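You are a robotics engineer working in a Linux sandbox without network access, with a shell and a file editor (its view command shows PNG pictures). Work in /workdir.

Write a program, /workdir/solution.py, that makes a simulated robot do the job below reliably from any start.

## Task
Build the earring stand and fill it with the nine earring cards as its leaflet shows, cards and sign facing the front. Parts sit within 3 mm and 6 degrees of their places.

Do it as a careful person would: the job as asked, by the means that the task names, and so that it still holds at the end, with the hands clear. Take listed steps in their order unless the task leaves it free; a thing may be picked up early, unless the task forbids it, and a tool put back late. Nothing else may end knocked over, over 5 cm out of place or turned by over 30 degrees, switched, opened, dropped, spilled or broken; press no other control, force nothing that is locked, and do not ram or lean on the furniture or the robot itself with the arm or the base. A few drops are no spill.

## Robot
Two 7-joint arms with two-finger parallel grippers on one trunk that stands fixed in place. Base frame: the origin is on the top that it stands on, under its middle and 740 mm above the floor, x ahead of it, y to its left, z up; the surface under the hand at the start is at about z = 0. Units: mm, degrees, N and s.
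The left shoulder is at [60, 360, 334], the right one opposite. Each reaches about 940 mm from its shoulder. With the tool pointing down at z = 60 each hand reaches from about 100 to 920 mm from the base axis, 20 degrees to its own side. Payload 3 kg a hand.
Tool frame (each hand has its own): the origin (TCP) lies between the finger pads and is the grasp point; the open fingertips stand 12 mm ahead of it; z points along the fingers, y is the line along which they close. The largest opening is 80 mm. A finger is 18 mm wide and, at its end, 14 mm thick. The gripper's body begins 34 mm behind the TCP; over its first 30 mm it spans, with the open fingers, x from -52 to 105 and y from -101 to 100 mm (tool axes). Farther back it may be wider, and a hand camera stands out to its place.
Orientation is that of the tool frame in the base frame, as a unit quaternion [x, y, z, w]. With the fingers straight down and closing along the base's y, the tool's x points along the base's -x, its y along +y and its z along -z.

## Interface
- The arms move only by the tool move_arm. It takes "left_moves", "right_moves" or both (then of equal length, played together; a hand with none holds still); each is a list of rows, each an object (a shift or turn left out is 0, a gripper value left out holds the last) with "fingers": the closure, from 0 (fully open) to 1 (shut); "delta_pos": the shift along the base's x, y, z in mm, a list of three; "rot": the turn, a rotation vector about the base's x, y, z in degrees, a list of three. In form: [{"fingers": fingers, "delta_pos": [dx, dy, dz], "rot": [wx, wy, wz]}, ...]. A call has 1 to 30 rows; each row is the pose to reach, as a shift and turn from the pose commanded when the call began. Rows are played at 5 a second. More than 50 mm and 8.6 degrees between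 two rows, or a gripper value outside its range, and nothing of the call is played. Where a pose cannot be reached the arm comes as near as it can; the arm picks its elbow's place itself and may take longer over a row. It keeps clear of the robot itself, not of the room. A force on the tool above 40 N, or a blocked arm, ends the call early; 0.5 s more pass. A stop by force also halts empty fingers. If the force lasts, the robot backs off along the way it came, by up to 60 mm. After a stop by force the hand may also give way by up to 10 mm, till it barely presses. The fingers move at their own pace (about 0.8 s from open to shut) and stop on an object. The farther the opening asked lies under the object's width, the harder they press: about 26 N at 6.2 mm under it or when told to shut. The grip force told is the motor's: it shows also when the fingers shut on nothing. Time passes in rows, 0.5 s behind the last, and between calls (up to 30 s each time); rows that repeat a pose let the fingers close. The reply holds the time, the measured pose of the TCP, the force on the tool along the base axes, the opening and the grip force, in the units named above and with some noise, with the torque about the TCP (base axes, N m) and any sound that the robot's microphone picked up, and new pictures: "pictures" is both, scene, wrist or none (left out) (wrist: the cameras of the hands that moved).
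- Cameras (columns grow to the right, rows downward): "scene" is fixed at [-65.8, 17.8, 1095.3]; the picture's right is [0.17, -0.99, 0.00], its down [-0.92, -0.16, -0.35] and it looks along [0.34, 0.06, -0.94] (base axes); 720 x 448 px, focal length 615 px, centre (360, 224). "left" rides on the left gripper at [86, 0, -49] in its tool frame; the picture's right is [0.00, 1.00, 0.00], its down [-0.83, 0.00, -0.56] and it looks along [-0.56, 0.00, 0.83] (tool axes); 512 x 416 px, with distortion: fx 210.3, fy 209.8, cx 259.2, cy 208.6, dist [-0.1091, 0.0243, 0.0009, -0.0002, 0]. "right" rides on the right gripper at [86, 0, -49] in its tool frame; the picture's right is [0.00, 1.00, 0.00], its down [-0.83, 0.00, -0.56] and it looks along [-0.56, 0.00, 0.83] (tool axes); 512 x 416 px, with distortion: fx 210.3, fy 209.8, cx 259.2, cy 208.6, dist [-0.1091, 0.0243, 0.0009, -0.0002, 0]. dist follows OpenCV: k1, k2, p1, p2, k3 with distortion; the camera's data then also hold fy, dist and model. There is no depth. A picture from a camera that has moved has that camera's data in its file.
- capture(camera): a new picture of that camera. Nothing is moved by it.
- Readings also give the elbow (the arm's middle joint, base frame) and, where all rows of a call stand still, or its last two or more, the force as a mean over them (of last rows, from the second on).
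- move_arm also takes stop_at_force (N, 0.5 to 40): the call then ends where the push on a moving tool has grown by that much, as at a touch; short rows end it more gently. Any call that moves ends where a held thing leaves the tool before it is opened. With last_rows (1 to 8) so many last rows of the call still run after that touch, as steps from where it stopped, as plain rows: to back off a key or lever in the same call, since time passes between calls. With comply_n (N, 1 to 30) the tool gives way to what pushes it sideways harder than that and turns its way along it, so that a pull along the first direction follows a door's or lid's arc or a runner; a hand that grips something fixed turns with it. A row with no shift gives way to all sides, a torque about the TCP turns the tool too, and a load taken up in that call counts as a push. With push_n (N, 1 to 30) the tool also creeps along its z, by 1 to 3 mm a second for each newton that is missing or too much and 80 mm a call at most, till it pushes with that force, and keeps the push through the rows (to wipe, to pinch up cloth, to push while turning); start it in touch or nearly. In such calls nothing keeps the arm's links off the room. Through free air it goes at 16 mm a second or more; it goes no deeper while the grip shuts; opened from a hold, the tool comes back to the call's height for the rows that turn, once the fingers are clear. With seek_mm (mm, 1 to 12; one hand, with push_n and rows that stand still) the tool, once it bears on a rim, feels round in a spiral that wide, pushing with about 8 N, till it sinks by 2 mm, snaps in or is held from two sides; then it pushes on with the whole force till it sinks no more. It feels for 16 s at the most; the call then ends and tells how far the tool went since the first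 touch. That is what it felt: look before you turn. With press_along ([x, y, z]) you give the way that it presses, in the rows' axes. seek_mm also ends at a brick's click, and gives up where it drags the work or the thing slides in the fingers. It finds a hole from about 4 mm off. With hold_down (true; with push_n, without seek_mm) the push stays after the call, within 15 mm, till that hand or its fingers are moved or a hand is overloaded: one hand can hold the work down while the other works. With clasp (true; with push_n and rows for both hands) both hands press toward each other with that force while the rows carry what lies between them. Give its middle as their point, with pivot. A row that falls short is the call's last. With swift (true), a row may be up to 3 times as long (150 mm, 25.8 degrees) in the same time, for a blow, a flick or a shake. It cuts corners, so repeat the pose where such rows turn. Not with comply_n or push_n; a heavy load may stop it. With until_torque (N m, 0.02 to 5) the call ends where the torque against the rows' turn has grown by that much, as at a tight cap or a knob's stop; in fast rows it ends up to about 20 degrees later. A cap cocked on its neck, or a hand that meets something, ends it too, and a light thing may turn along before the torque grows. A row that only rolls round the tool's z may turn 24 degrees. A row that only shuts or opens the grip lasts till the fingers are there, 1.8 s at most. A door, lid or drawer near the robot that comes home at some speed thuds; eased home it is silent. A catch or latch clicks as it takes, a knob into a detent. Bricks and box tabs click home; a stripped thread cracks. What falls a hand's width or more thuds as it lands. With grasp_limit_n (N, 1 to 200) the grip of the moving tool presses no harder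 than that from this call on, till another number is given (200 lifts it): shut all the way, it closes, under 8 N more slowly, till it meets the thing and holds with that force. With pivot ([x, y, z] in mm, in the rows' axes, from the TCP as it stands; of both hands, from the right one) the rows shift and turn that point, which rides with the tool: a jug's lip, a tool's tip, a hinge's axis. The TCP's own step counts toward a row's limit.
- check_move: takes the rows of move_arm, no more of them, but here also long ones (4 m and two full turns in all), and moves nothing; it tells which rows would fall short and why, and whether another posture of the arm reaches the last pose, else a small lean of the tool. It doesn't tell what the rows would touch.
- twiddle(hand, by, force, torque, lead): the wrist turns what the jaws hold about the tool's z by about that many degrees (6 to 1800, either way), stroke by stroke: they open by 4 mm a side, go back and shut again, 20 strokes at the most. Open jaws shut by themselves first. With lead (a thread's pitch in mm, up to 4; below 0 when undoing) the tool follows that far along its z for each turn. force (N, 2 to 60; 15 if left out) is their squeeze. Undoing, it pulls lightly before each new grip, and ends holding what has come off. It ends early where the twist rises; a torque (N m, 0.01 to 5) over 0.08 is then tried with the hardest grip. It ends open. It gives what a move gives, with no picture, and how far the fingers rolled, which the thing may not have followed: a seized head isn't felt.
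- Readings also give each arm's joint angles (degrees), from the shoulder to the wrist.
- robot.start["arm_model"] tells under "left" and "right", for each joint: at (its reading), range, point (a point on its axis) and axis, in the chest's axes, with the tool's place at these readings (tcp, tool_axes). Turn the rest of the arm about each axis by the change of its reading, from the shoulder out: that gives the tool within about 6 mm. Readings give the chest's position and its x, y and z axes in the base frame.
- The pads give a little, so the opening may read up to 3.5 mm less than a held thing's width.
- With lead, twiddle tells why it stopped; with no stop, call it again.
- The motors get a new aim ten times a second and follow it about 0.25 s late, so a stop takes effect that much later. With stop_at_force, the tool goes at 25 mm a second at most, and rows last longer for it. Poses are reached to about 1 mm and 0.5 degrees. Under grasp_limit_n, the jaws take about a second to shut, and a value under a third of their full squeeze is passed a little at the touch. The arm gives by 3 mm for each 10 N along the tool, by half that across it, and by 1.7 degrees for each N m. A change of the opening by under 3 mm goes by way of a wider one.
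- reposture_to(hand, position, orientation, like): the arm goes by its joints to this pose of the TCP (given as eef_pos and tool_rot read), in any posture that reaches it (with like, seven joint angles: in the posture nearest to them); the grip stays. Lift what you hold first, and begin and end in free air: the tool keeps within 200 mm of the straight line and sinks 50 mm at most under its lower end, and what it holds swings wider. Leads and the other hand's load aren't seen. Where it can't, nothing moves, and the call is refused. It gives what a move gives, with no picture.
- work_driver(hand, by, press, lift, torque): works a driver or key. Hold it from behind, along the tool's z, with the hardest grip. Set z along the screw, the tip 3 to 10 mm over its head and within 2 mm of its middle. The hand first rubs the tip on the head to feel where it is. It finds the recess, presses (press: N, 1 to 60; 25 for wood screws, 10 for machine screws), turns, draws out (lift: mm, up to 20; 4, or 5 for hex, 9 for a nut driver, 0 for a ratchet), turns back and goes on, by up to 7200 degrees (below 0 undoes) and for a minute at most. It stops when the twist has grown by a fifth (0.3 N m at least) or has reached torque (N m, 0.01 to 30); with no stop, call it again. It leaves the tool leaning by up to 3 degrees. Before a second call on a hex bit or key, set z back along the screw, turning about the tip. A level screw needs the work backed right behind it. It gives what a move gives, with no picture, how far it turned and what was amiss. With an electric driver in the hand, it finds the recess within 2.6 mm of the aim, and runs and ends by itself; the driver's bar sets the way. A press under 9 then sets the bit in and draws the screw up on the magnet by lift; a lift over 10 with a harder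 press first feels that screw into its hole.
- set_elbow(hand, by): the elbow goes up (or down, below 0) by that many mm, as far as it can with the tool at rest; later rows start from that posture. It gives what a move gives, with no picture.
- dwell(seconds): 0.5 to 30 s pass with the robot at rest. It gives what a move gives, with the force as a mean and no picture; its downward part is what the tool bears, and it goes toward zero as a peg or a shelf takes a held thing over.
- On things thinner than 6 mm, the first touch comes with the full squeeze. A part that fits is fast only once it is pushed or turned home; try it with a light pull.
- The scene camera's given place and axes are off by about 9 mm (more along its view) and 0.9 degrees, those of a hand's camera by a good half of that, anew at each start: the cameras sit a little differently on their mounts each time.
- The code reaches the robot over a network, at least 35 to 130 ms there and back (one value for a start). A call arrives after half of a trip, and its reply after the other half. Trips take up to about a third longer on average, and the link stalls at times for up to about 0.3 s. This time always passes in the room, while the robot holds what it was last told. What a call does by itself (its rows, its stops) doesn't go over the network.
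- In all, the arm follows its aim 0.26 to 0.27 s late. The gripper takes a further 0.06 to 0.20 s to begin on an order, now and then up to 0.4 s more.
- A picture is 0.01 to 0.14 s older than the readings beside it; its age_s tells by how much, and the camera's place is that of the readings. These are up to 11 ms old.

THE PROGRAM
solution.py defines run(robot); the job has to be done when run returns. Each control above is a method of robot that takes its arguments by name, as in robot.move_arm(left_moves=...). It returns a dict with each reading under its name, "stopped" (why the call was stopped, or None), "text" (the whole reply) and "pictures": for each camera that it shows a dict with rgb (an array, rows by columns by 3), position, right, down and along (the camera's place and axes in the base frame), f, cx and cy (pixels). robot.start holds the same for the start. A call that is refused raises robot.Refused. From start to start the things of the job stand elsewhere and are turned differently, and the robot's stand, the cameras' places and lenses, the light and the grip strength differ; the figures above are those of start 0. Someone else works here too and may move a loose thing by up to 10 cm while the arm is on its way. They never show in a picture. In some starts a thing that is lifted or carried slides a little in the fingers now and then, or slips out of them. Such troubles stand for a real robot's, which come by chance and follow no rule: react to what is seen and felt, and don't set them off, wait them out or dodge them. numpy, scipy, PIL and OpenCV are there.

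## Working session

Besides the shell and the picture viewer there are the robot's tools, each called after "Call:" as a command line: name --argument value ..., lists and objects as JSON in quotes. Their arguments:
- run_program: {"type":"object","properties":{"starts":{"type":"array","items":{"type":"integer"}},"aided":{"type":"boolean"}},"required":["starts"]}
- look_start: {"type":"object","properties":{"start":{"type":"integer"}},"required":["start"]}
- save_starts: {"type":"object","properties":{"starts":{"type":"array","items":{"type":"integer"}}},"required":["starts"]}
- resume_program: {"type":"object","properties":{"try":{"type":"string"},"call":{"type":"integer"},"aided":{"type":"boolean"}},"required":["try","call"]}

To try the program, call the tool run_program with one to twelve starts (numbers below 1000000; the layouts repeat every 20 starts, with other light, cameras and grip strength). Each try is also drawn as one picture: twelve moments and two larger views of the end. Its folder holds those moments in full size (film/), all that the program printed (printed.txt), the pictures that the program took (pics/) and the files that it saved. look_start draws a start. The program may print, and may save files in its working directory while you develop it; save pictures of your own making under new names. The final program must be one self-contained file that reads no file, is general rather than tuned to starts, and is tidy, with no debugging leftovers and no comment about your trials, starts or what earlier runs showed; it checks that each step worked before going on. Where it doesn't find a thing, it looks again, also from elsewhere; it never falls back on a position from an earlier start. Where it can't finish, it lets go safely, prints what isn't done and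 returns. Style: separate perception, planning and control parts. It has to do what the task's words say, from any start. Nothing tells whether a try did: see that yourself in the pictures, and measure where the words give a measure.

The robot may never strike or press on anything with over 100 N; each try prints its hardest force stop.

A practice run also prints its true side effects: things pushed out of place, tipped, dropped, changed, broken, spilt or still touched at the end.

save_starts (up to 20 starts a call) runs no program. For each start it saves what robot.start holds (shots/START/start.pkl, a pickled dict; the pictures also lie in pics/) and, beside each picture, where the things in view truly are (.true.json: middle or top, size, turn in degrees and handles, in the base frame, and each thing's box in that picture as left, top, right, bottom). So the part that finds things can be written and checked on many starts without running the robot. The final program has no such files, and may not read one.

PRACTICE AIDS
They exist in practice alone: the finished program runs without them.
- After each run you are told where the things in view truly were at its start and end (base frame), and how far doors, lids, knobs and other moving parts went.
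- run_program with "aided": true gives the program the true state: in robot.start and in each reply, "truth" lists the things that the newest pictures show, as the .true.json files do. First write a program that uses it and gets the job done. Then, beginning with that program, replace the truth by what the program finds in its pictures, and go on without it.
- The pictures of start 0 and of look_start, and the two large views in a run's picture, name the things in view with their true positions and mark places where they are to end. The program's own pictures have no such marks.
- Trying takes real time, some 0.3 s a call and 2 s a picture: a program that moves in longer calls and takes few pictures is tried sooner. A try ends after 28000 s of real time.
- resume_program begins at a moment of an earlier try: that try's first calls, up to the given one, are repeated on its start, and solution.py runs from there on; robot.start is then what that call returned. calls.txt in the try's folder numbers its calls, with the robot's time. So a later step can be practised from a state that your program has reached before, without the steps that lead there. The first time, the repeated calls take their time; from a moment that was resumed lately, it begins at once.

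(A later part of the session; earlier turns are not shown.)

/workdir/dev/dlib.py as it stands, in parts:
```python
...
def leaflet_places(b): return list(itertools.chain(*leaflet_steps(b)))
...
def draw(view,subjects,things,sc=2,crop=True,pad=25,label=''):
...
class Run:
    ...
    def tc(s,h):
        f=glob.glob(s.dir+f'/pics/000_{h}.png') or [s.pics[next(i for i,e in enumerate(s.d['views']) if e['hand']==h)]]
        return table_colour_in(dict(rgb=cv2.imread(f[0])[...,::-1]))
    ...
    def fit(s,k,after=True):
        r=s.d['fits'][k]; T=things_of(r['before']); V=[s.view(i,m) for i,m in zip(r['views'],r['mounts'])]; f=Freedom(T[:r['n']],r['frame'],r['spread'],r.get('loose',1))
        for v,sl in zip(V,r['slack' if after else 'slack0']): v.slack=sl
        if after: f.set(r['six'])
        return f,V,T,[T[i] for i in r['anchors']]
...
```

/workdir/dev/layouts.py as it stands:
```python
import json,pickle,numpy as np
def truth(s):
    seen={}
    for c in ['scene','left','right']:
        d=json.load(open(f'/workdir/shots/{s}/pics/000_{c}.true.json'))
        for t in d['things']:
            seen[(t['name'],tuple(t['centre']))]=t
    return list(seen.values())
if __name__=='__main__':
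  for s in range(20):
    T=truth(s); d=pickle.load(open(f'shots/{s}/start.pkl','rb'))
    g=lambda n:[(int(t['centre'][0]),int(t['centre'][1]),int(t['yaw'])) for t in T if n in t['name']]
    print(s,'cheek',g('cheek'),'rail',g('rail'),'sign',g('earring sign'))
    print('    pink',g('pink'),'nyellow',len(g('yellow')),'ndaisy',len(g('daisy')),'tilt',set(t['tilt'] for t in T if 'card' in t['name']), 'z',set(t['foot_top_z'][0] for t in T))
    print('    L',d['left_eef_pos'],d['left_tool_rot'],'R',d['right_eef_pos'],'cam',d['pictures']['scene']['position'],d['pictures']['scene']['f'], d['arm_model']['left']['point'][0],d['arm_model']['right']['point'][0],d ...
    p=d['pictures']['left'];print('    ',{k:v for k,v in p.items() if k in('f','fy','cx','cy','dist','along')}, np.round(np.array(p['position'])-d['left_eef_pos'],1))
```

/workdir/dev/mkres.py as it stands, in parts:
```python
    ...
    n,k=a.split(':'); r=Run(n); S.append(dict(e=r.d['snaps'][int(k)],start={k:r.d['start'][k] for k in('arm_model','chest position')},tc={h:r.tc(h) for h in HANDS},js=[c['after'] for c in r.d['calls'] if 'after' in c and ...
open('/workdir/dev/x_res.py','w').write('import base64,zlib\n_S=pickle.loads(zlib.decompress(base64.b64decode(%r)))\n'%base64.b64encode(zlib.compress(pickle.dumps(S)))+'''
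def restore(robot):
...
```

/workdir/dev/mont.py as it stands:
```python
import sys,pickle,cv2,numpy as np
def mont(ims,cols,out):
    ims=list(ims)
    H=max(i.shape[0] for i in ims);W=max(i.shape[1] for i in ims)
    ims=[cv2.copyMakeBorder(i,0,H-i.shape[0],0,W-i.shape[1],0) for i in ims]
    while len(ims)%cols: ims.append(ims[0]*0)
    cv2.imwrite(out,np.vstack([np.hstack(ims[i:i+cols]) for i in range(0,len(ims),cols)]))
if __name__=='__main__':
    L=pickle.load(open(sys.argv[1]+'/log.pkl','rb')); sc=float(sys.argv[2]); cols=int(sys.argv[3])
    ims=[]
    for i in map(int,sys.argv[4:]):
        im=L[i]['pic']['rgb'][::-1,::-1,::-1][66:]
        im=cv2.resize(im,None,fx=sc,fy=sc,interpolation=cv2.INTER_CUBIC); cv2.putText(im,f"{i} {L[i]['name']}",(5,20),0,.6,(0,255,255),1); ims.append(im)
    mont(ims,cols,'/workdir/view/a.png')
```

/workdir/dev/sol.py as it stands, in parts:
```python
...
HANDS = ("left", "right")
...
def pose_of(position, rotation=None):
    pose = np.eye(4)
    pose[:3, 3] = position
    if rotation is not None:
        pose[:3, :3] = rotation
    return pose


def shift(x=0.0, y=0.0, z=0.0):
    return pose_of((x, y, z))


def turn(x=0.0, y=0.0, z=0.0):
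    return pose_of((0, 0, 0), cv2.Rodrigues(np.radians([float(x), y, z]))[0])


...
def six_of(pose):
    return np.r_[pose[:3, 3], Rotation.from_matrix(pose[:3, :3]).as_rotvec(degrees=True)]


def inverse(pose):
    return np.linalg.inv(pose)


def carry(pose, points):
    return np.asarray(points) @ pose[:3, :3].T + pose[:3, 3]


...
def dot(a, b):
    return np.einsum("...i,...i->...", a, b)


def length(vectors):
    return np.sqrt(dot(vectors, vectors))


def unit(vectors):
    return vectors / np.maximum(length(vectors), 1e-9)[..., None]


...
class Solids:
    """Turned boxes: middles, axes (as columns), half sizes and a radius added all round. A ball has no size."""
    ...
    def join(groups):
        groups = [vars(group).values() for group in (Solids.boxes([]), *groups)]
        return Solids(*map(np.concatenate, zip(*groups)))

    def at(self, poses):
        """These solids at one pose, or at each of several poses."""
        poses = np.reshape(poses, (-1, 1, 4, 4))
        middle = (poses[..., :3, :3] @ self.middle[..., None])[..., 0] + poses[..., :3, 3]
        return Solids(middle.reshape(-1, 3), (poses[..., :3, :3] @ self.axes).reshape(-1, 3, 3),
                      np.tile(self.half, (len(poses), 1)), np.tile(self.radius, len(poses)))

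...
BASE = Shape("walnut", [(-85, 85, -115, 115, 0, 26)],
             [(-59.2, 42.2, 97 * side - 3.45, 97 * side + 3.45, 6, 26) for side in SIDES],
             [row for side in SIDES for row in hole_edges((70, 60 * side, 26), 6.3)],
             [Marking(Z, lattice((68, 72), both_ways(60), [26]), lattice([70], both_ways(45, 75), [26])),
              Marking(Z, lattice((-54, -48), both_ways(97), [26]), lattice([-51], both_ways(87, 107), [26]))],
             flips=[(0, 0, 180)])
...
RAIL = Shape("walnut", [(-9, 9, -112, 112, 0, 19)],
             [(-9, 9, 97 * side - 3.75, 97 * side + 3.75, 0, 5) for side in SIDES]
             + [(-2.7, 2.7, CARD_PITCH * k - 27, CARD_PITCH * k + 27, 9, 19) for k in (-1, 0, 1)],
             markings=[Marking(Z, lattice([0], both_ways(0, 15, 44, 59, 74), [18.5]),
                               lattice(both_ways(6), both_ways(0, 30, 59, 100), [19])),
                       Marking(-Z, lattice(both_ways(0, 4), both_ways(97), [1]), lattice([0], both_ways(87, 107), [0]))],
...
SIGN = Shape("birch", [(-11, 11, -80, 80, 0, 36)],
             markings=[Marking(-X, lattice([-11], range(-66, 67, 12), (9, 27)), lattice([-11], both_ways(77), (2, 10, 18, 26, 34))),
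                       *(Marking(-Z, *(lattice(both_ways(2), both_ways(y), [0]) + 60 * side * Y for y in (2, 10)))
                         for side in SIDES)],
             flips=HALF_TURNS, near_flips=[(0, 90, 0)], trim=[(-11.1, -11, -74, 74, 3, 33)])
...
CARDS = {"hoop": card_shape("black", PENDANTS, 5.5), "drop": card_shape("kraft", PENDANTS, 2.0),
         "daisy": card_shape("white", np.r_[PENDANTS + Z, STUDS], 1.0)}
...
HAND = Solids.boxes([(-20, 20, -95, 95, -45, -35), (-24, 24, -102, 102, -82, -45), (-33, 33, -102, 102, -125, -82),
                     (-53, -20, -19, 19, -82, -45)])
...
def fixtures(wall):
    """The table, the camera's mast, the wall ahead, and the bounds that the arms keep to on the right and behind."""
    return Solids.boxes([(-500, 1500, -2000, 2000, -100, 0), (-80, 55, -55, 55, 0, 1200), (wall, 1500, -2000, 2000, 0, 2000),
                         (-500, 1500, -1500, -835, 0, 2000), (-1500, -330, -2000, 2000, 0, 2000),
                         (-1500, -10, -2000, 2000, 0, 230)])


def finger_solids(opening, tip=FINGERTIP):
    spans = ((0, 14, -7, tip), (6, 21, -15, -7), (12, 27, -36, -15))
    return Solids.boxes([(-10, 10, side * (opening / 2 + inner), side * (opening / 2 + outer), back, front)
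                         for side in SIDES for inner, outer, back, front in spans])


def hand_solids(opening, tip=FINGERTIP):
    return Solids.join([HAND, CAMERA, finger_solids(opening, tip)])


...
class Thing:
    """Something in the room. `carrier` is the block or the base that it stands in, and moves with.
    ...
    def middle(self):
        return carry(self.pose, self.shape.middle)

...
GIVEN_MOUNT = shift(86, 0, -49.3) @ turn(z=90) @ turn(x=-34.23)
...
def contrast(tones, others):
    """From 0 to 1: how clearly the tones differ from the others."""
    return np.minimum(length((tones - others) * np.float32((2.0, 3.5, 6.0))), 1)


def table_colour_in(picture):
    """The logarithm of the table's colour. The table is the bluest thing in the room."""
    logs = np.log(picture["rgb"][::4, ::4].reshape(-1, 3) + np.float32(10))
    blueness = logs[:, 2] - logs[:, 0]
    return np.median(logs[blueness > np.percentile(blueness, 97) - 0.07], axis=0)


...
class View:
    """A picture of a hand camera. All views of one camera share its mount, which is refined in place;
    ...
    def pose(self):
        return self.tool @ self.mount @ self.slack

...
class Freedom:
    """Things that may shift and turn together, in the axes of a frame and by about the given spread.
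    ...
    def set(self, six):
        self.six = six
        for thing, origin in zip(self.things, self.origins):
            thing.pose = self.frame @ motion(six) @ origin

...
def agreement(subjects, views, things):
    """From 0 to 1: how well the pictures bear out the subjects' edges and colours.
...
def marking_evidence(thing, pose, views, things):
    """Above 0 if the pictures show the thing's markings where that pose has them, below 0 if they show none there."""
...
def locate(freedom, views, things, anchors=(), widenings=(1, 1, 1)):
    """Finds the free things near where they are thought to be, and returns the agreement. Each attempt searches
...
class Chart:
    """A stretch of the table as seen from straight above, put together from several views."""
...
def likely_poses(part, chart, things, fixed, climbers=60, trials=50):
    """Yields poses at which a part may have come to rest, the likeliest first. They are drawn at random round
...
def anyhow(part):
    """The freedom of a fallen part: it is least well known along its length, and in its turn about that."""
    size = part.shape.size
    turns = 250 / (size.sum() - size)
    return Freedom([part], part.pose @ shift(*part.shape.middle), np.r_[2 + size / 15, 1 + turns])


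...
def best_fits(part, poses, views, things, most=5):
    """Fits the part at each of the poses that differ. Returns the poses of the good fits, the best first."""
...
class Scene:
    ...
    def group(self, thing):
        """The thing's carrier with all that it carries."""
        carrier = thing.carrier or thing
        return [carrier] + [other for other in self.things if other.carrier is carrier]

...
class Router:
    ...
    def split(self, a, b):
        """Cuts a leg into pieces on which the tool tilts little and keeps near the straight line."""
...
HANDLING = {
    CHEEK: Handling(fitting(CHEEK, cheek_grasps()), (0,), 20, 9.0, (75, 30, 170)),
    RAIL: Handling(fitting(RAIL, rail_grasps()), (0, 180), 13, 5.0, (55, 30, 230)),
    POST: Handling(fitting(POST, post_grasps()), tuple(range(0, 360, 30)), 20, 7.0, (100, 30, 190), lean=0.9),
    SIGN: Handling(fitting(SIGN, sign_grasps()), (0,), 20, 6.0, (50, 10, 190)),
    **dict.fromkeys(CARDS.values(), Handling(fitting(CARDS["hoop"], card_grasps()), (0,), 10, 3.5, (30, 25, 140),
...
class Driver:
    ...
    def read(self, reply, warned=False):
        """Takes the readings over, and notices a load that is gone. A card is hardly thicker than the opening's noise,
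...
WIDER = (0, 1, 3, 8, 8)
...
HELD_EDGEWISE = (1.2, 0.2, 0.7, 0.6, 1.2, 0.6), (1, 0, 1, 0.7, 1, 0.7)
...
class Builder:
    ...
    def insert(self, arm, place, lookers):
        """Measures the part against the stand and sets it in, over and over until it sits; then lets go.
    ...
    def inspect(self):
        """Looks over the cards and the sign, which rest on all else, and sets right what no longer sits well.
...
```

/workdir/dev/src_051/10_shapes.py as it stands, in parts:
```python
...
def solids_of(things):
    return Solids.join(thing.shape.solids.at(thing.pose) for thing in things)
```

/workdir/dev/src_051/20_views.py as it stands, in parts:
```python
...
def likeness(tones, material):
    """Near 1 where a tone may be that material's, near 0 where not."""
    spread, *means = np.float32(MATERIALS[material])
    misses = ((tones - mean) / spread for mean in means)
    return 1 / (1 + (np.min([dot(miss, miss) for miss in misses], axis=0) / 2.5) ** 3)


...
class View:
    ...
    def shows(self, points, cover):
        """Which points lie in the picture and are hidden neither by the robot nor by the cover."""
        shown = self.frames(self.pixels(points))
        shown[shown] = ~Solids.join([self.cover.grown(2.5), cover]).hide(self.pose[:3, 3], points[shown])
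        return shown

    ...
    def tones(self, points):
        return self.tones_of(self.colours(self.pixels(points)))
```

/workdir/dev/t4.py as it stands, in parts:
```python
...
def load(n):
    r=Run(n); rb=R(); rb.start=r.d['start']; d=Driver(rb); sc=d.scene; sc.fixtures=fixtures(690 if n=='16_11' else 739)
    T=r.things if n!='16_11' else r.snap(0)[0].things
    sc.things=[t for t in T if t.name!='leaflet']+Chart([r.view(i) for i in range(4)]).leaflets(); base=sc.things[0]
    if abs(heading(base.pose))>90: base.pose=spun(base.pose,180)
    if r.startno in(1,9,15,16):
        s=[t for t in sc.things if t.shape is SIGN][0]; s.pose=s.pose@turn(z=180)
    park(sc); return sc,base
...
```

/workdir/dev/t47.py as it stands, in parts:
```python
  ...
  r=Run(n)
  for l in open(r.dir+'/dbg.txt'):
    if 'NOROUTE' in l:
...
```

```bash
cd /workdir && cat > dev/plain.py <<'E'
# views of a run that has no log, rebuilt from its pictures
from dlib import *
class Plain:
    def __init__(s,n):
        s.dir='/workdir/runs/%03d_start%d'%tuple(map(int,n.split('_'))); s.mounts={h:GIVEN_MOUNT.copy() for h in HANDS}
        s.files={int(os.path.basename(f).split('_')[0]):f for f in glob.glob(s.dir+'/pics/*.png') if '/000_' not in f}; s.ids=sorted(s.files)
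        s.tc={h:table_colour_in(dict(rgb=cv2.imread(s.dir+f'/pics/000_{h}.png')[...,::-1])) for h in HANDS}
    def view(s,k,opening=80):
        f=s.files[k]; h='left' if 'left' in f else 'right'; j=json.load(open(f[:-3]+'json')); j['rgb']=cv2.imread(f)[...,::-1].copy()
        ax=Rotation.from_matrix(np.transpose([j[k] for k in('right','down','along')])).as_matrix()
        tool=pose_of(j['position'],ax)@inverse(GIVEN_MOUNT)
        v=View(j,tool,s.mounts[h],Solids.join([HAND,finger_solids(opening)]).at(tool),s.tc[h]); v.hand=h; v.index=k; return v
    def calibrate(s,x,y):
        base=Thing('base',BASE,shift(x,y)); V=[s.view(k) for k in s.ids[:16]]
        for _ in range(3): calibrate(base,V,list(s.mounts.values()))
        return base
E
dev/py - <<'E'
import sys; sys.path.insert(0,'dev')
from plain import *
p=Plain('51_197'); base=p.calibrate(330,30); print(six_of(base.pose),[six_of(inverse(GIVEN_MOUNT)@m) for m in p.mounts.values()])
ims=[]
for ks,z in (((1121,1123),238),((1130,1132),198),((1142,1147),198)):
    sign=Thing('sign',SIGN,shift(400,30,z)); V=[p.view(k) for k in ks]
    a=locate(Freedom([sign],sign.pose,HANDLING[SIGN].play),V,[base,sign],[],WIDER)
    print(ks,round(a,2),six_of(sign.pose),[np.array([marking_evidence(sign,sign.pose@f,[v],[base,sign]) for f in (shift(),*SIGN.flips)]) for v in V])
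    ims+=[draw(v,[sign],[base,sign],sc=1,crop=False,label=str(v.index)) for v in V]
mont(ims,3,'view/a.png')
E
```

```text
[329.55  29.7    0.    -0.     0.     0.06] [array([-4.75,  4.45,  7.15, -0.64,  0.09, -0.3 ]), array([ 1.28,  1.9 , -2.46,  0.42, -0.41,  0.39])]
(1121, 1123) 0.78 [400.11  29.92 238.22  -0.19  -0.17  -0.12] [array([0., 0., 0., 0.]), array([ 0.09,  0.07, -0.02,  0.  ])]
(1130, 1132) 0.89 [400.01  30.06 198.32  -0.    -0.01  -0.13] [array([ 0.  , -0.73, -0.73,  0.  ]), array([-0.04, -0.17, -0.13,  0.  ])]
(1142, 1147) 0.91 [400.53  30.31 198.03  -0.1   -0.18  -0.02] [array([-0.07, -0.15, -0.08,  0.  ]), array([-0.04, -0.04,  0.  ,  0.  ])]
```

View /workdir/view/a.png

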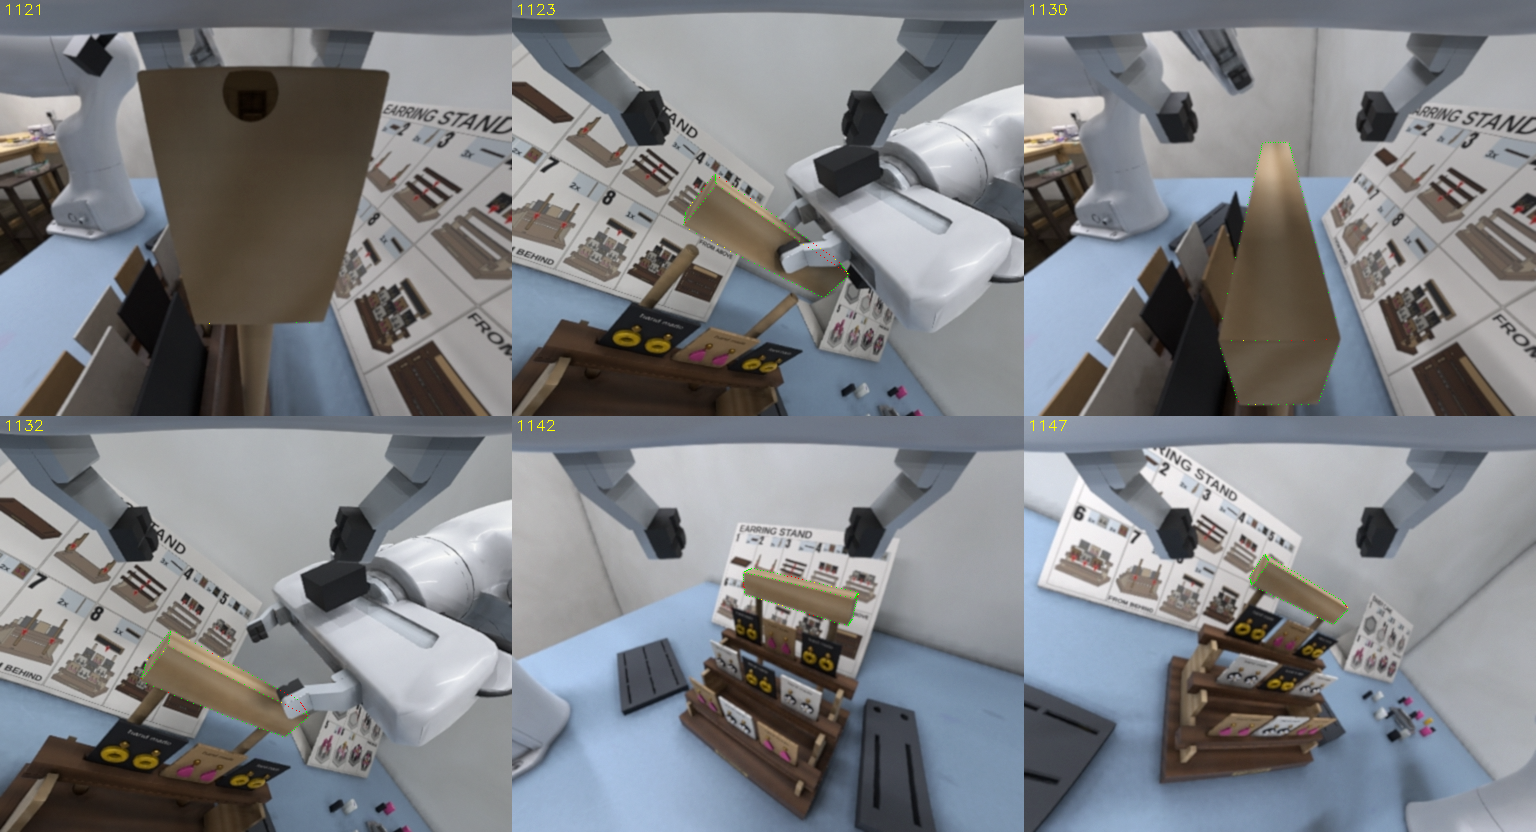

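```bash
cd /workdir && cat > dev/t52.py <<'E'
import sys; sys.path.insert(0,'/workdir/dev')
from plain import *
def raw(thing,pose,view,things,marking):
    cover=solids_of(o for o in things if o is not thing)
    points, plain = carry(pose, marking.points), carry(pose, marking.plain)
    ray = view.pose[:3, 3] - points.mean(0)
    weight = (dot(unit(ray), pose[:3, :3] @ marking.normal) - 0.2) * 200 / length(ray) / len(points)
    if weight<=0: return None
    marked, plain = (view.tones(group[view.shows(group, cover)]) for group in (points, plain))
    if len(plain) and len(marked):
        own = np.average(plain, axis=0, weights=likeness(plain, thing.shape.material) + 1e-3)
        return weight,marked,own
D=[]
for d in sorted(glob.glob('/workdir/runs/04[5-9]_start*/dbg.pkl')):
    n=d.split('/')[-2].replace('start',''); r=Run(n)
    for k,e in enumerate(r.d['fits']):
        if e['before'][0][0]!='sign' or e['n']!=1: continue
        f,V,T,A=r.fit(k); t=f.things[0]
        if len(V)>4 or agreement([t],V,T)<.7: continue
        for v in V:
            for m,flips in ((0,(shift(),turn(z=180))),(1,(shift(),turn(y=180))),(2,(shift(),turn(y=180)))):
                for i,fl in enumerate(flips):
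                    if x:=raw(t,t.pose@fl,v,T,SIGN.markings[m]): D.append((n,k,v.index,m,i,t.pose[2,3],*x))
p=Plain('51_197'); base=p.calibrate(330,30)
for ks,z in (((1121,1123),238),((1130,1132),198),((1142,1147),198)):
    sign=Thing('sign',SIGN,shift(400,30,z))
    for v in map(p.view,ks):
        if x:=raw(sign,sign.pose,v,[sign],SIGN.markings[0]): D.append(('197',0,v.index,0,1,z,*x))
pickle.dump(D,open('/workdir/dev/marks.pkl','wb')); print(len(D))
E
time dev/py dev/t52.py; dev/py - <<'E'
import pickle,numpy as np
np.set_printoptions(suppress=True,precision=2,linewidth=200)
D=pickle.load(open('/workdir/dev/marks.pkl','rb'))
for ms in ((0,),(1,2)):
  for i in (0,1):
    S=[d for d in D if d[3] in ms and d[4]==i and d[6]*len(d[7])>.08]
    m=np.array([np.median(np.linalg.norm((d[7]-d[8])*(2,3.5,6),axis=1)) for d in S]); b=np.array([np.median((d[7]-d[8])[:,0]) for d in S])
    print(ms,i,len(S),np.histogram(m,[0,.2,.3,.4,.5,.6,.8,1,1.25,1.5,2,3,9])[0],'darker',np.histogram(-b,[-9,-.3,-.15,0,.15,.3,.45,.6,.8,1,9])[0])
print([(d[2],np.median(np.linalg.norm((d[7]-d[8])*(2,3.5,6),axis=1)).round(2),np.median(d[7]-d[8],axis=0)) for d in D if d[0]=='197'])
E
sed -n 1,27p dev/src/20_views.py; sed -n 96,121p dev/src/10_shapes.py
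```

```text
1356
(0,) 0 297 [  1  11  13   5   1   0   0   0   1   7 258   0] darker [  0   0   3  26   2   0   2   3  83 178]
(0,) 1 20 [3 1 4 4 1 0 0 0 0 1 6 0] darker [ 0  1  1 11  0  0  0  1  6  0]
(1, 2) 0 30 [24  0  0  0  0  0  0  1  0  0  5  0] darker [ 0  0 12 12  0  0  1  0  0  5]
(1, 2) 1 877 [544  31  18  32  28  65  56  55  43   4   1   0] darker [ 14  14 336 320  77  58  34  23   1   0]
[(1123, np.float64(0.57), array([0.19, 0.02, 0.  ], dtype=float32)), (1132, np.float64(0.38), array([-0.02,  0.04,  0.01], dtype=float32)), (1142, np.float64(0.19), array([-0.03,  0.05,  0.01], dtype=float32)), (1147, np.float64(0.3), array([-0.02,  0.07,  0.01], dtype=float32))]
# ======================================================================================================
# Perception
# ======================================================================================================

GIVEN_MOUNT = shift(86, 0, -49.3) @ turn(z=90) @ turn(x=-34.23)

# A tone is a colour told against the table's, in logarithms: lightness, warmth and greenness.
# Each material has a spread, and its tones from full light to deep shade.
TO_TONE = np.array([[1 / 3, 1 / 3, 1 / 3], [1, 0, -1], [-0.5, 1, -0.5]], np.float32)
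MATERIALS = {
    "table": ((0.22, 0.06, 0.03), (-0.05, 0.01, 0.0), (-0.45, 0.03, 0.0)),
    "walnut": ((0.30, 0.11, 0.028), (-0.65, 0.61, -0.036), (-1.20, 0.74, -0.03), (-1.35, 0.52, -0.035)),
    "birch": ((0.30, 0.11, 0.028), (-0.10, 0.64, 0.04), (-0.58, 0.58, 0.032), (-0.95, 0.73, 0.03)),
    "grey": ((0.30, 0.07, 0.035), (-0.72, 0.19, -0.015), (-1.28, 0.19, -0.02)),
    "black": ((0.30, 0.10, 0.045), (-1.12, 0.23, -0.02), (-1.50, 0.23, -0.02), (-1.90, 0.28, -0.02)),
    "kraft": ((0.30, 0.13, 0.032), (0.0, 0.70, 0.04), (-0.45, 0.71, 0.04), (-1.05, 0.73, 0.035)),
    "white": ((0.30, 0.08, 0.03), (0.05, 0.28, 0.0), (-0.52, 0.29, 0.0), (-0.70, 0.41, 0.0)),
}


def likeness(tones, material):
    """Near 1 where a tone may be that material's, near 0 where not."""
    spread, *means = np.float32(MATERIALS[material])
    misses = ((tones - mean) / spread for mean in means)
    return 1 / (1 + (np.min([dot(miss, miss) for miss in misses], axis=0) / 2.5) ** 3)


def card_shape(material, earrings, boldness):
    front = Marking(-X, earrings, lattice([-1], both_ways(6, 20), (13, 53)), boldness)
    return Shape(material, [(-0.75, 0.75, -25, 25, 0, 66)], markings=[front], flips=HALF_TURNS, near_flips=[(90, 0, 0)],
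                 trim=[(-4.5, 0, -20, 20, 19, 49)])


STEPS = ((-47, 52), (0, 86), (47, 120))
CARD_PITCH = 59
CARD_AT_REST = shift(0.4) @ turn(y=-4.5)

BASE = Shape("walnut", [(-85, 85, -115, 115, 0, 26)],
             [(-59.2, 42.2, 97 * side - 3.45, 97 * side + 3.45, 6, 26) for side in SIDES],
             [row for side in SIDES for row in hole_edges((70, 60 * side, 26), 6.3)],
             [Marking(Z, lattice((68, 72), both_ways(60), [26]), lattice([70], both_ways(45, 75), [26])),
              Marking(Z, lattice((-54, -48), both_ways(97), [26]), lattice([-51], both_ways(87, 107), [26]))],
             flips=[(0, 0, 180)])
CHEEK = Shape("birch", [(-50, 50, -3, 3, 0, 20), (-63.5, -24.7, -3, 3, 20, 52), (-24.7, 22.3, -3, 3, 20, 86),
                        (22.3, 63.5, -3, 3, 20, 120)], [(x - 9.5, x + 9.5, -3, 3, z - 8, z) for x, z in STEPS],
              near_flips=[(-127.3, 0, 127.3)])
RAIL = Shape("walnut", [(-9, 9, -112, 112, 0, 19)],
             [(-9, 9, 97 * side - 3.75, 97 * side + 3.75, 0, 5) for side in SIDES]
             + [(-2.7, 2.7, CARD_PITCH * k - 27, CARD_PITCH * k + 27, 9, 19) for k in (-1, 0, 1)],
             markings=[Marking(Z, lattice([0], both_ways(0, 15, 44, 59, 74), [18.5]),
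                               lattice(both_ways(6), both_ways(0, 30, 59, 100), [19])),
                       Marking(-Z, lattice(both_ways(0, 4), both_ways(97), [1]), lattice([0], both_ways(87, 107), [0]))],
             flips=[(0, roll, 0) for roll in (90, 180, 270)])
real	0m23.194s
user	0m21.127s
sys	0m0.495s
```

```bash
cd /workdir && cat > dev/t53.py <<'E'
import sys; sys.path.insert(0,'/workdir/dev')
from plain import *
src=open('/workdir/dev/t52.py').read(); exec(src[src.index('def raw'):src.index('D=[]')])
D=[]
for d in sorted(glob.glob('/workdir/runs/04[6-9]_start*/dbg.pkl')):
    n=d.split('/')[-2].replace('start',''); r=Run(n); seen=set()
    if 'slipped' in open(r.dir+'/dbg.txt').read(): continue
    for k,e in enumerate(r.d['fits']):
        name=e['before'][0][0]
        if not(name=='rail' or name.endswith('card')) or e['n']!=1 or len(e['views'])>2: continue
        f,V,T,A=r.fit(k); t=f.things[0]
        for v in V:
            for m,mk in enumerate(t.shape.markings):
                for i,fl in enumerate((shift(),*t.shape.flips)):
                    if x:=raw(t,t.pose@fl,v,T,mk): D.append((n,k,v.index,m,i,name,*x))
pickle.dump(D,open('/workdir/dev/marks2.pkl','wb')); print(len(D))
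E
time dev/py dev/t53.py; dev/py - <<'E'
import sys; sys.path.insert(0,'dev')
from dlib import *
import collections
D=pickle.load(open('/workdir/dev/marks2.pkl','rb'))
for name,sh in (('rail',RAIL),*((k+' card',s) for k,s in CARDS.items())):
  for m,mk in enumerate(sh.markings):
    for i in range(4):
      S=[d for d in D if d[5]==name and d[3]==m and d[4]==i and d[6]*len(d[7])>.15]
      c=np.array([contrast(d[7]/mk.boldness,d[8]/mk.boldness).mean() for d in S])
      if len(c): print(name,m,'b',mk.boldness,'flip',i,len(S),np.percentile(c,[1,5,25,50,75,95,99]))
D=pickle.load(open('/workdir/dev/marks.pkl','rb'))
for b in (1,2,2.5,3):
    ev=collections.defaultdict(float)
    for d in D:
        if d[3] and d[4]: ev[d[:2]]+=d[6]*np.sum(contrast(d[7]/b,d[8]/b)-.45)
    print('holes on top',b,np.percentile(list(ev.values()),[50,90,99,100]),[round(float(contrast(d[7]/b,d[8]/b).mean()),2) for d in D if d[3] and not d[4] and contrast(d[7],d[8]).mean()>.5])
E
```

```text
10501
rail 0 b 1.0 flip 0 912 [0.61 0.84 0.98 1.   1.   1.   1.  ]
rail 0 b 1.0 flip 1 24 [0.19 0.2  0.27 0.32 0.4  0.46 0.47]
rail 0 b 1.0 flip 3 221 [0.12 0.15 0.2  0.25 0.3  0.39 0.54]
rail 1 b 1.0 flip 1 34 [0.2  0.22 0.33 0.44 0.52 0.59 0.61]
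rail 1 b 1.0 flip 2 993 [0.09 0.12 0.19 0.26 0.36 0.58 0.72]
rail 1 b 1.0 flip 3 27 [0.2  0.21 0.31 0.4  0.5  0.59 0.61]
hoop card 0 b 5.5 flip 0 1177 [0.72 0.75 0.83 0.9  0.94 0.98 1.  ]
hoop card 0 b 5.5 flip 1 1233 [0.06 0.15 0.3  0.39 0.48 0.57 0.63]
hoop card 0 b 5.5 flip 2 15 [0.02 0.03 0.03 0.05 0.05 0.07 0.09]
hoop card 0 b 5.5 flip 3 15 [0.03 0.03 0.04 0.05 0.06 0.07 0.07]
drop card 0 b 2.0 flip 0 538 [0.86 0.89 0.95 0.99 1.   1.   1.  ]
drop card 0 b 2.0 flip 1 546 [0.06 0.09 0.13 0.15 0.17 0.24 0.3 ]
drop card 0 b 2.0 flip 2 13 [0.04 0.04 0.04 0.05 0.05 0.17 0.31]
drop card 0 b 2.0 flip 3 13 [0.03 0.03 0.04 0.04 0.05 0.12 0.2 ]
daisy card 0 b 1.0 flip 0 462 [0.64 0.68 0.75 0.79 0.83 0.88 0.9 ]
daisy card 0 b 1.0 flip 1 459 [0.16 0.2  0.26 0.32 0.39 0.5  0.54]
daisy card 0 b 1.0 flip 2 11 [0.06 0.06 0.09 0.13 0.17 0.31 0.32]
daisy card 0 b 1.0 flip 3 12 [0.04 0.05 0.1  0.11 0.23 0.66 0.93]
holes on top 1 [-0.41  0.25  0.34  0.38] [0.76, 1.0, 1.0, 1.0, 1.0, 1.0, 1.0, 0.82, 1.0, 1.0]
holes on top 2 [-0.57  0.06  0.13  0.14] [0.59, 0.92, 0.94, 0.92, 0.92, 0.93, 0.84, 0.5, 0.85, 0.84]
holes on top 2.5 [-0.61 -0.01  0.04  0.05] [0.48, 0.83, 0.85, 0.84, 0.84, 0.84, 0.77, 0.4, 0.75, 0.75]
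holes on top 3 [-0.63 -0.08 -0.01 -0.  ] [0.4, 0.78, 0.79, 0.78, 0.78, 0.79, 0.66, 0.34, 0.64, 0.64]
real	1m7.405s
user	1m2.760s
sys	0m0.975s
```

```bash
cd /workdir && dev/py - <<'E'
import sys; sys.path.insert(0,'dev')
from plain import *
import re
p=Plain('51_197'); base=p.calibrate(330,30)
T=[base]+[Thing(pl.name,pl.shape,pl.base.pose@pl.local) for pl in leaflet_places(base)[:-1]]
V=[p.view(k) for k in (992,998,1009,1017)]; N=[p.view(k) for k in (1023,1028,1035)]
sign=Thing('sign',SIGN,shift(400,30,0)); T.append(sign)
chart=Chart(V+N,sign.middle[:2]-300,sign.middle[:2]+300)
sign.pose=best_fits(sign,likely_poses(sign,chart,T[:-1],fixtures(800)),V+N,T)[0]
print(locate(anyhow(sign),N+V,T,widenings=(0,1)),sign.middle)
F=(shift(),*SIGN.flips)
for f in F: print('lettering faces',-(sign.pose@f)[:3,0],'holes face',-(sign.pose@f)[:3,2])
for bs in ((1,1,1),(2.4,2,2)):
    for m,b in zip(SIGN.markings,bs): m.boldness=b
    print(bs,np.array([marking_evidence(sign,sign.pose@f,N+V,T) for f in F]))
R={}
for d in sorted(glob.glob('runs/04[5-9]_start*/dbg.txt')):
    for m in re.finditer(r'^== inspect.*?(?=^==|^END)',open(d).read(),re.S|re.M):
        for n,e in re.findall(r' flips (.*?) \[.*?\] \[(.*?)\]',m.group(0)): R.setdefault(n,[]).append(np.array(e.split(),float))
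for n,e in R.items():
    e=np.array(e); print(n,len(e),np.percentile(e[:,0]-e[:,3],[0,1,10,50]),np.percentile(e[:,0]-e[:,1:].max(1),[0,1,10,50]))
E
```

```text
0.882016397461016 [454.17 212.39  11.39]
lettering faces [-0.01  0.    1.  ] holes face [-0.97  0.25 -0.01]
lettering faces [-0.01  0.    1.  ] holes face [ 0.97 -0.25  0.01]
lettering faces [ 0.01 -0.   -1.  ] holes face [ 0.97 -0.25  0.01]
lettering faces [ 0.01 -0.   -1.  ] holes face [-0.97  0.25 -0.01]
(1, 1, 1) [-0.83 -0.36  0.12 -0.35]
(2.4, 2, 2) [-1.35 -0.87  0.03 -0.45]
hoop card 840 [0.03 0.03 0.13 0.21] [0.01 0.02 0.1  0.21]
drop card 658 [0.   0.   0.03 0.11] [0.   0.   0.03 0.11]
daisy card 654 [0.   0.   0.02 0.09] [0.   0.   0.02 0.09]
sign 59 [0.34 0.34 0.4  0.44] [0.   0.   0.   0.08]
```

View /workdir/runs/051_start199/film.png

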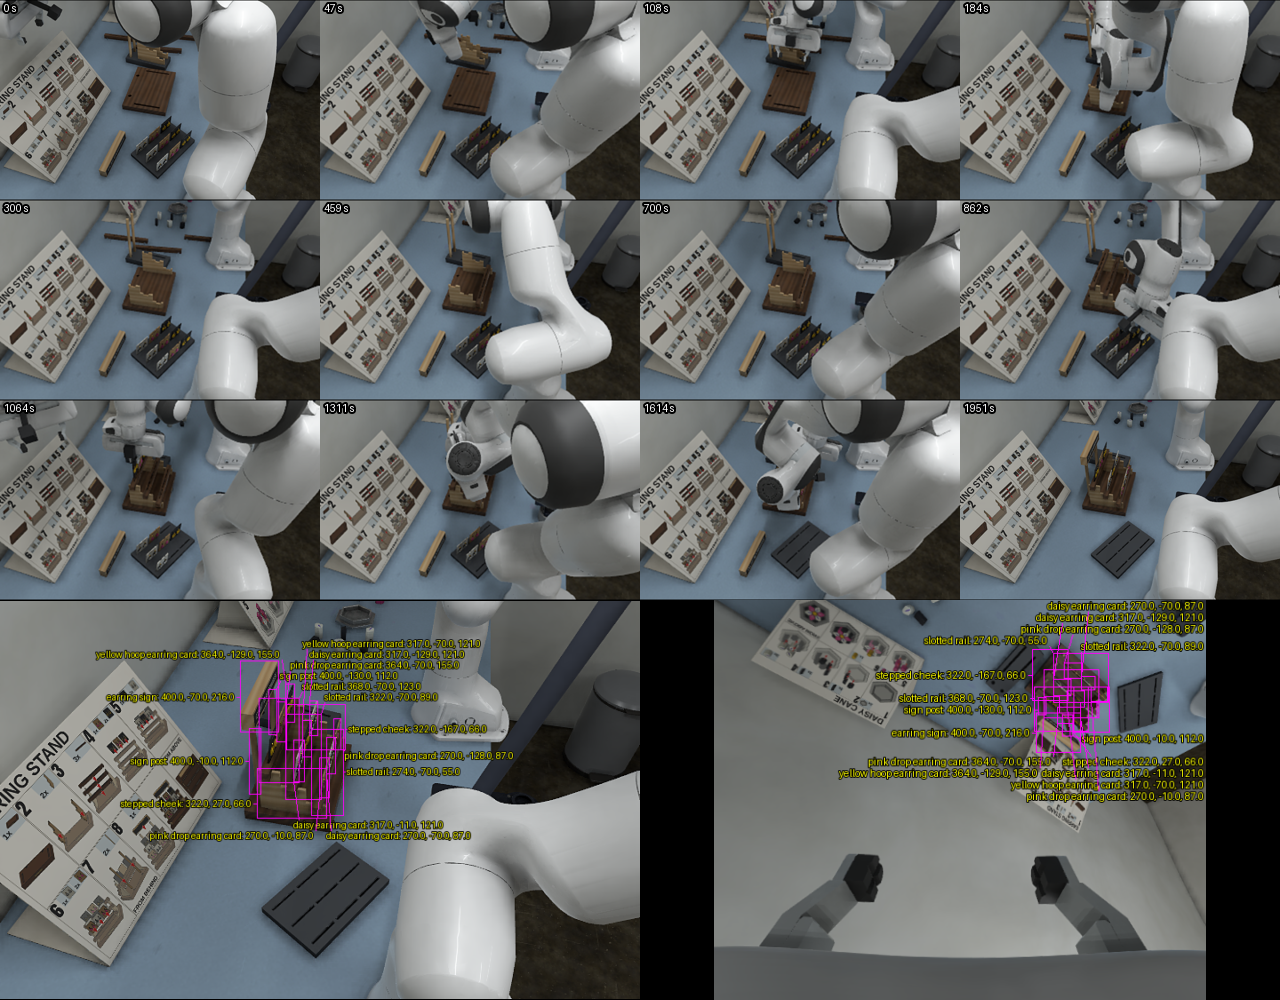

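```bash
cd /workdir && dev/py - <<'E'
import sys; sys.path.insert(0,'dev')
from plain import *
p=Plain('51_197'); base=p.calibrate(330,30); F=(shift(),*SIGN.flips)
for ks,w in (((1056,1058),36),((1065,1067),36),((1076,1067,1074),36),((1099,1102),22)):
    V=[p.view(ks[0],w)]+[p.view(k) for k in ks[1:]]
    for v in V[1:]: v.cover=Solids.join([v.cover,hand_solids(w).at(V[0].tool)])
    sign=Thing('sign',SIGN,shift()); res=[]
    for g in HANDLING[SIGN].grasps:
        if abs(g.width-w)<1:
            sign.pose=V[0].tool@inverse(g.pose); res.append((agreement([sign],V,[sign]),sign.pose))
    out=[]
    for _,sign.pose in sorted(res,key=lambda r:-r[0])[:8]:
        out.append((locate(Freedom([sign],V[0].tool,*HELD_EDGEWISE),V,[sign],(),(0,2,6)),sign.pose))
    a,sign.pose=max(out,key=lambda r:r[0]); print(ks,round(a,2),'lettering in tool',[(-(inverse(V[0].tool)@sign.pose@f)[:3,0]).round(1) for f in F])
    for bs in ((1,1,1),(2.4,2,2)):
        for m,b in zip(SIGN.markings,bs): m.boldness=b
        print('  ',bs,[np.array([marking_evidence(sign,sign.pose@f,[v],[sign]) for f in F]) for v in V])
E
dev/py - <<'E'
import sys; sys.path.insert(0,'dev')
from dlib import *
d='runs/051_start199/pics/'
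F=[f for f in sorted(glob.glob(d+'*.png'),key=lambda f:int(os.path.basename(f).split('_')[0])) if 170<int(os.path.basename(f).split('_')[0])<430]
ims=[]
for f in F[:30]:
    im=cv2.imread(f); j=json.load(open(f[:-3]+'json'))
    if j['down'][2]>0: im=im[::-1,::-1]
    im=cv2.resize(im,None,fx=.5,fy=.5,interpolation=cv2.INTER_AREA); cv2.putText(im,os.path.basename(f)[:-4]+str([int(x) for x in j['position']]),(3,14),0,.45,(0,255,255),1); ims.append(im)
mont(ims,6,'view/a.png')
E
```

```text
(1056, 1058) 0.79 lettering in tool [array([-0.,  0.,  1.]), array([-0.,  0.,  1.]), array([ 0., -0., -1.]), array([ 0., -0., -1.])]
   (1, 1, 1) [array([0.  , 0.  , 0.53, 0.53]), array([ 0.05, -0.4 , -0.46,  0.  ])]
   (2.4, 2, 2) [array([ 0.  ,  0.  , -0.02, -0.02]), array([ 0.01, -0.51, -0.52,  0.  ])]
(1065, 1067) 0.76 lettering in tool [array([ 0., -0., -1.]), array([ 0., -0., -1.]), array([-0.,  0.,  1.]), array([-0.,  0.,  1.])]
   (1, 1, 1) [array([0.6, 0.6, 0. , 0. ]), array([-0.41,  0.  ,  0.08, -0.33])]
   (2.4, 2, 2) [array([0.02, 0.02, 0.  , 0.  ]), array([-0.46,  0.  ,  0.04, -0.41])]
(1076, 1067, 1074) 0.82 lettering in tool [array([ 0., -0., -1.]), array([ 0., -0., -1.]), array([-0.,  0.,  1.]), array([-0.,  0.,  1.])]
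   (1, 1, 1) [array([0.6, 0.6, 0. , 0. ]), array([-0.44,  0.  ,  0.08, -0.36]), array([-0.37,  0.  ,  0.  , -0.37])]
   (2.4, 2, 2) [array([0.02, 0.02, 0.  , 0.  ]), array([-0.5 ,  0.  ,  0.04, -0.46]), array([-0.41,  0.  ,  0.  , -0.41])]
(1099, 1102) 0.94 lettering in tool [array([ 0., -1., -0.]), array([ 0., -1., -0.]), array([-0.,  1.,  0.]), array([-0.,  1.,  0.])]
   (1, 1, 1) [array([0., 0., 0., 0.]), array([ 0.  ,  0.  , -0.02, -0.02])]
   (2.4, 2, 2) [array([0., 0., 0., 0.]), array([ 0.  ,  0.  , -0.15, -0.15])]
```

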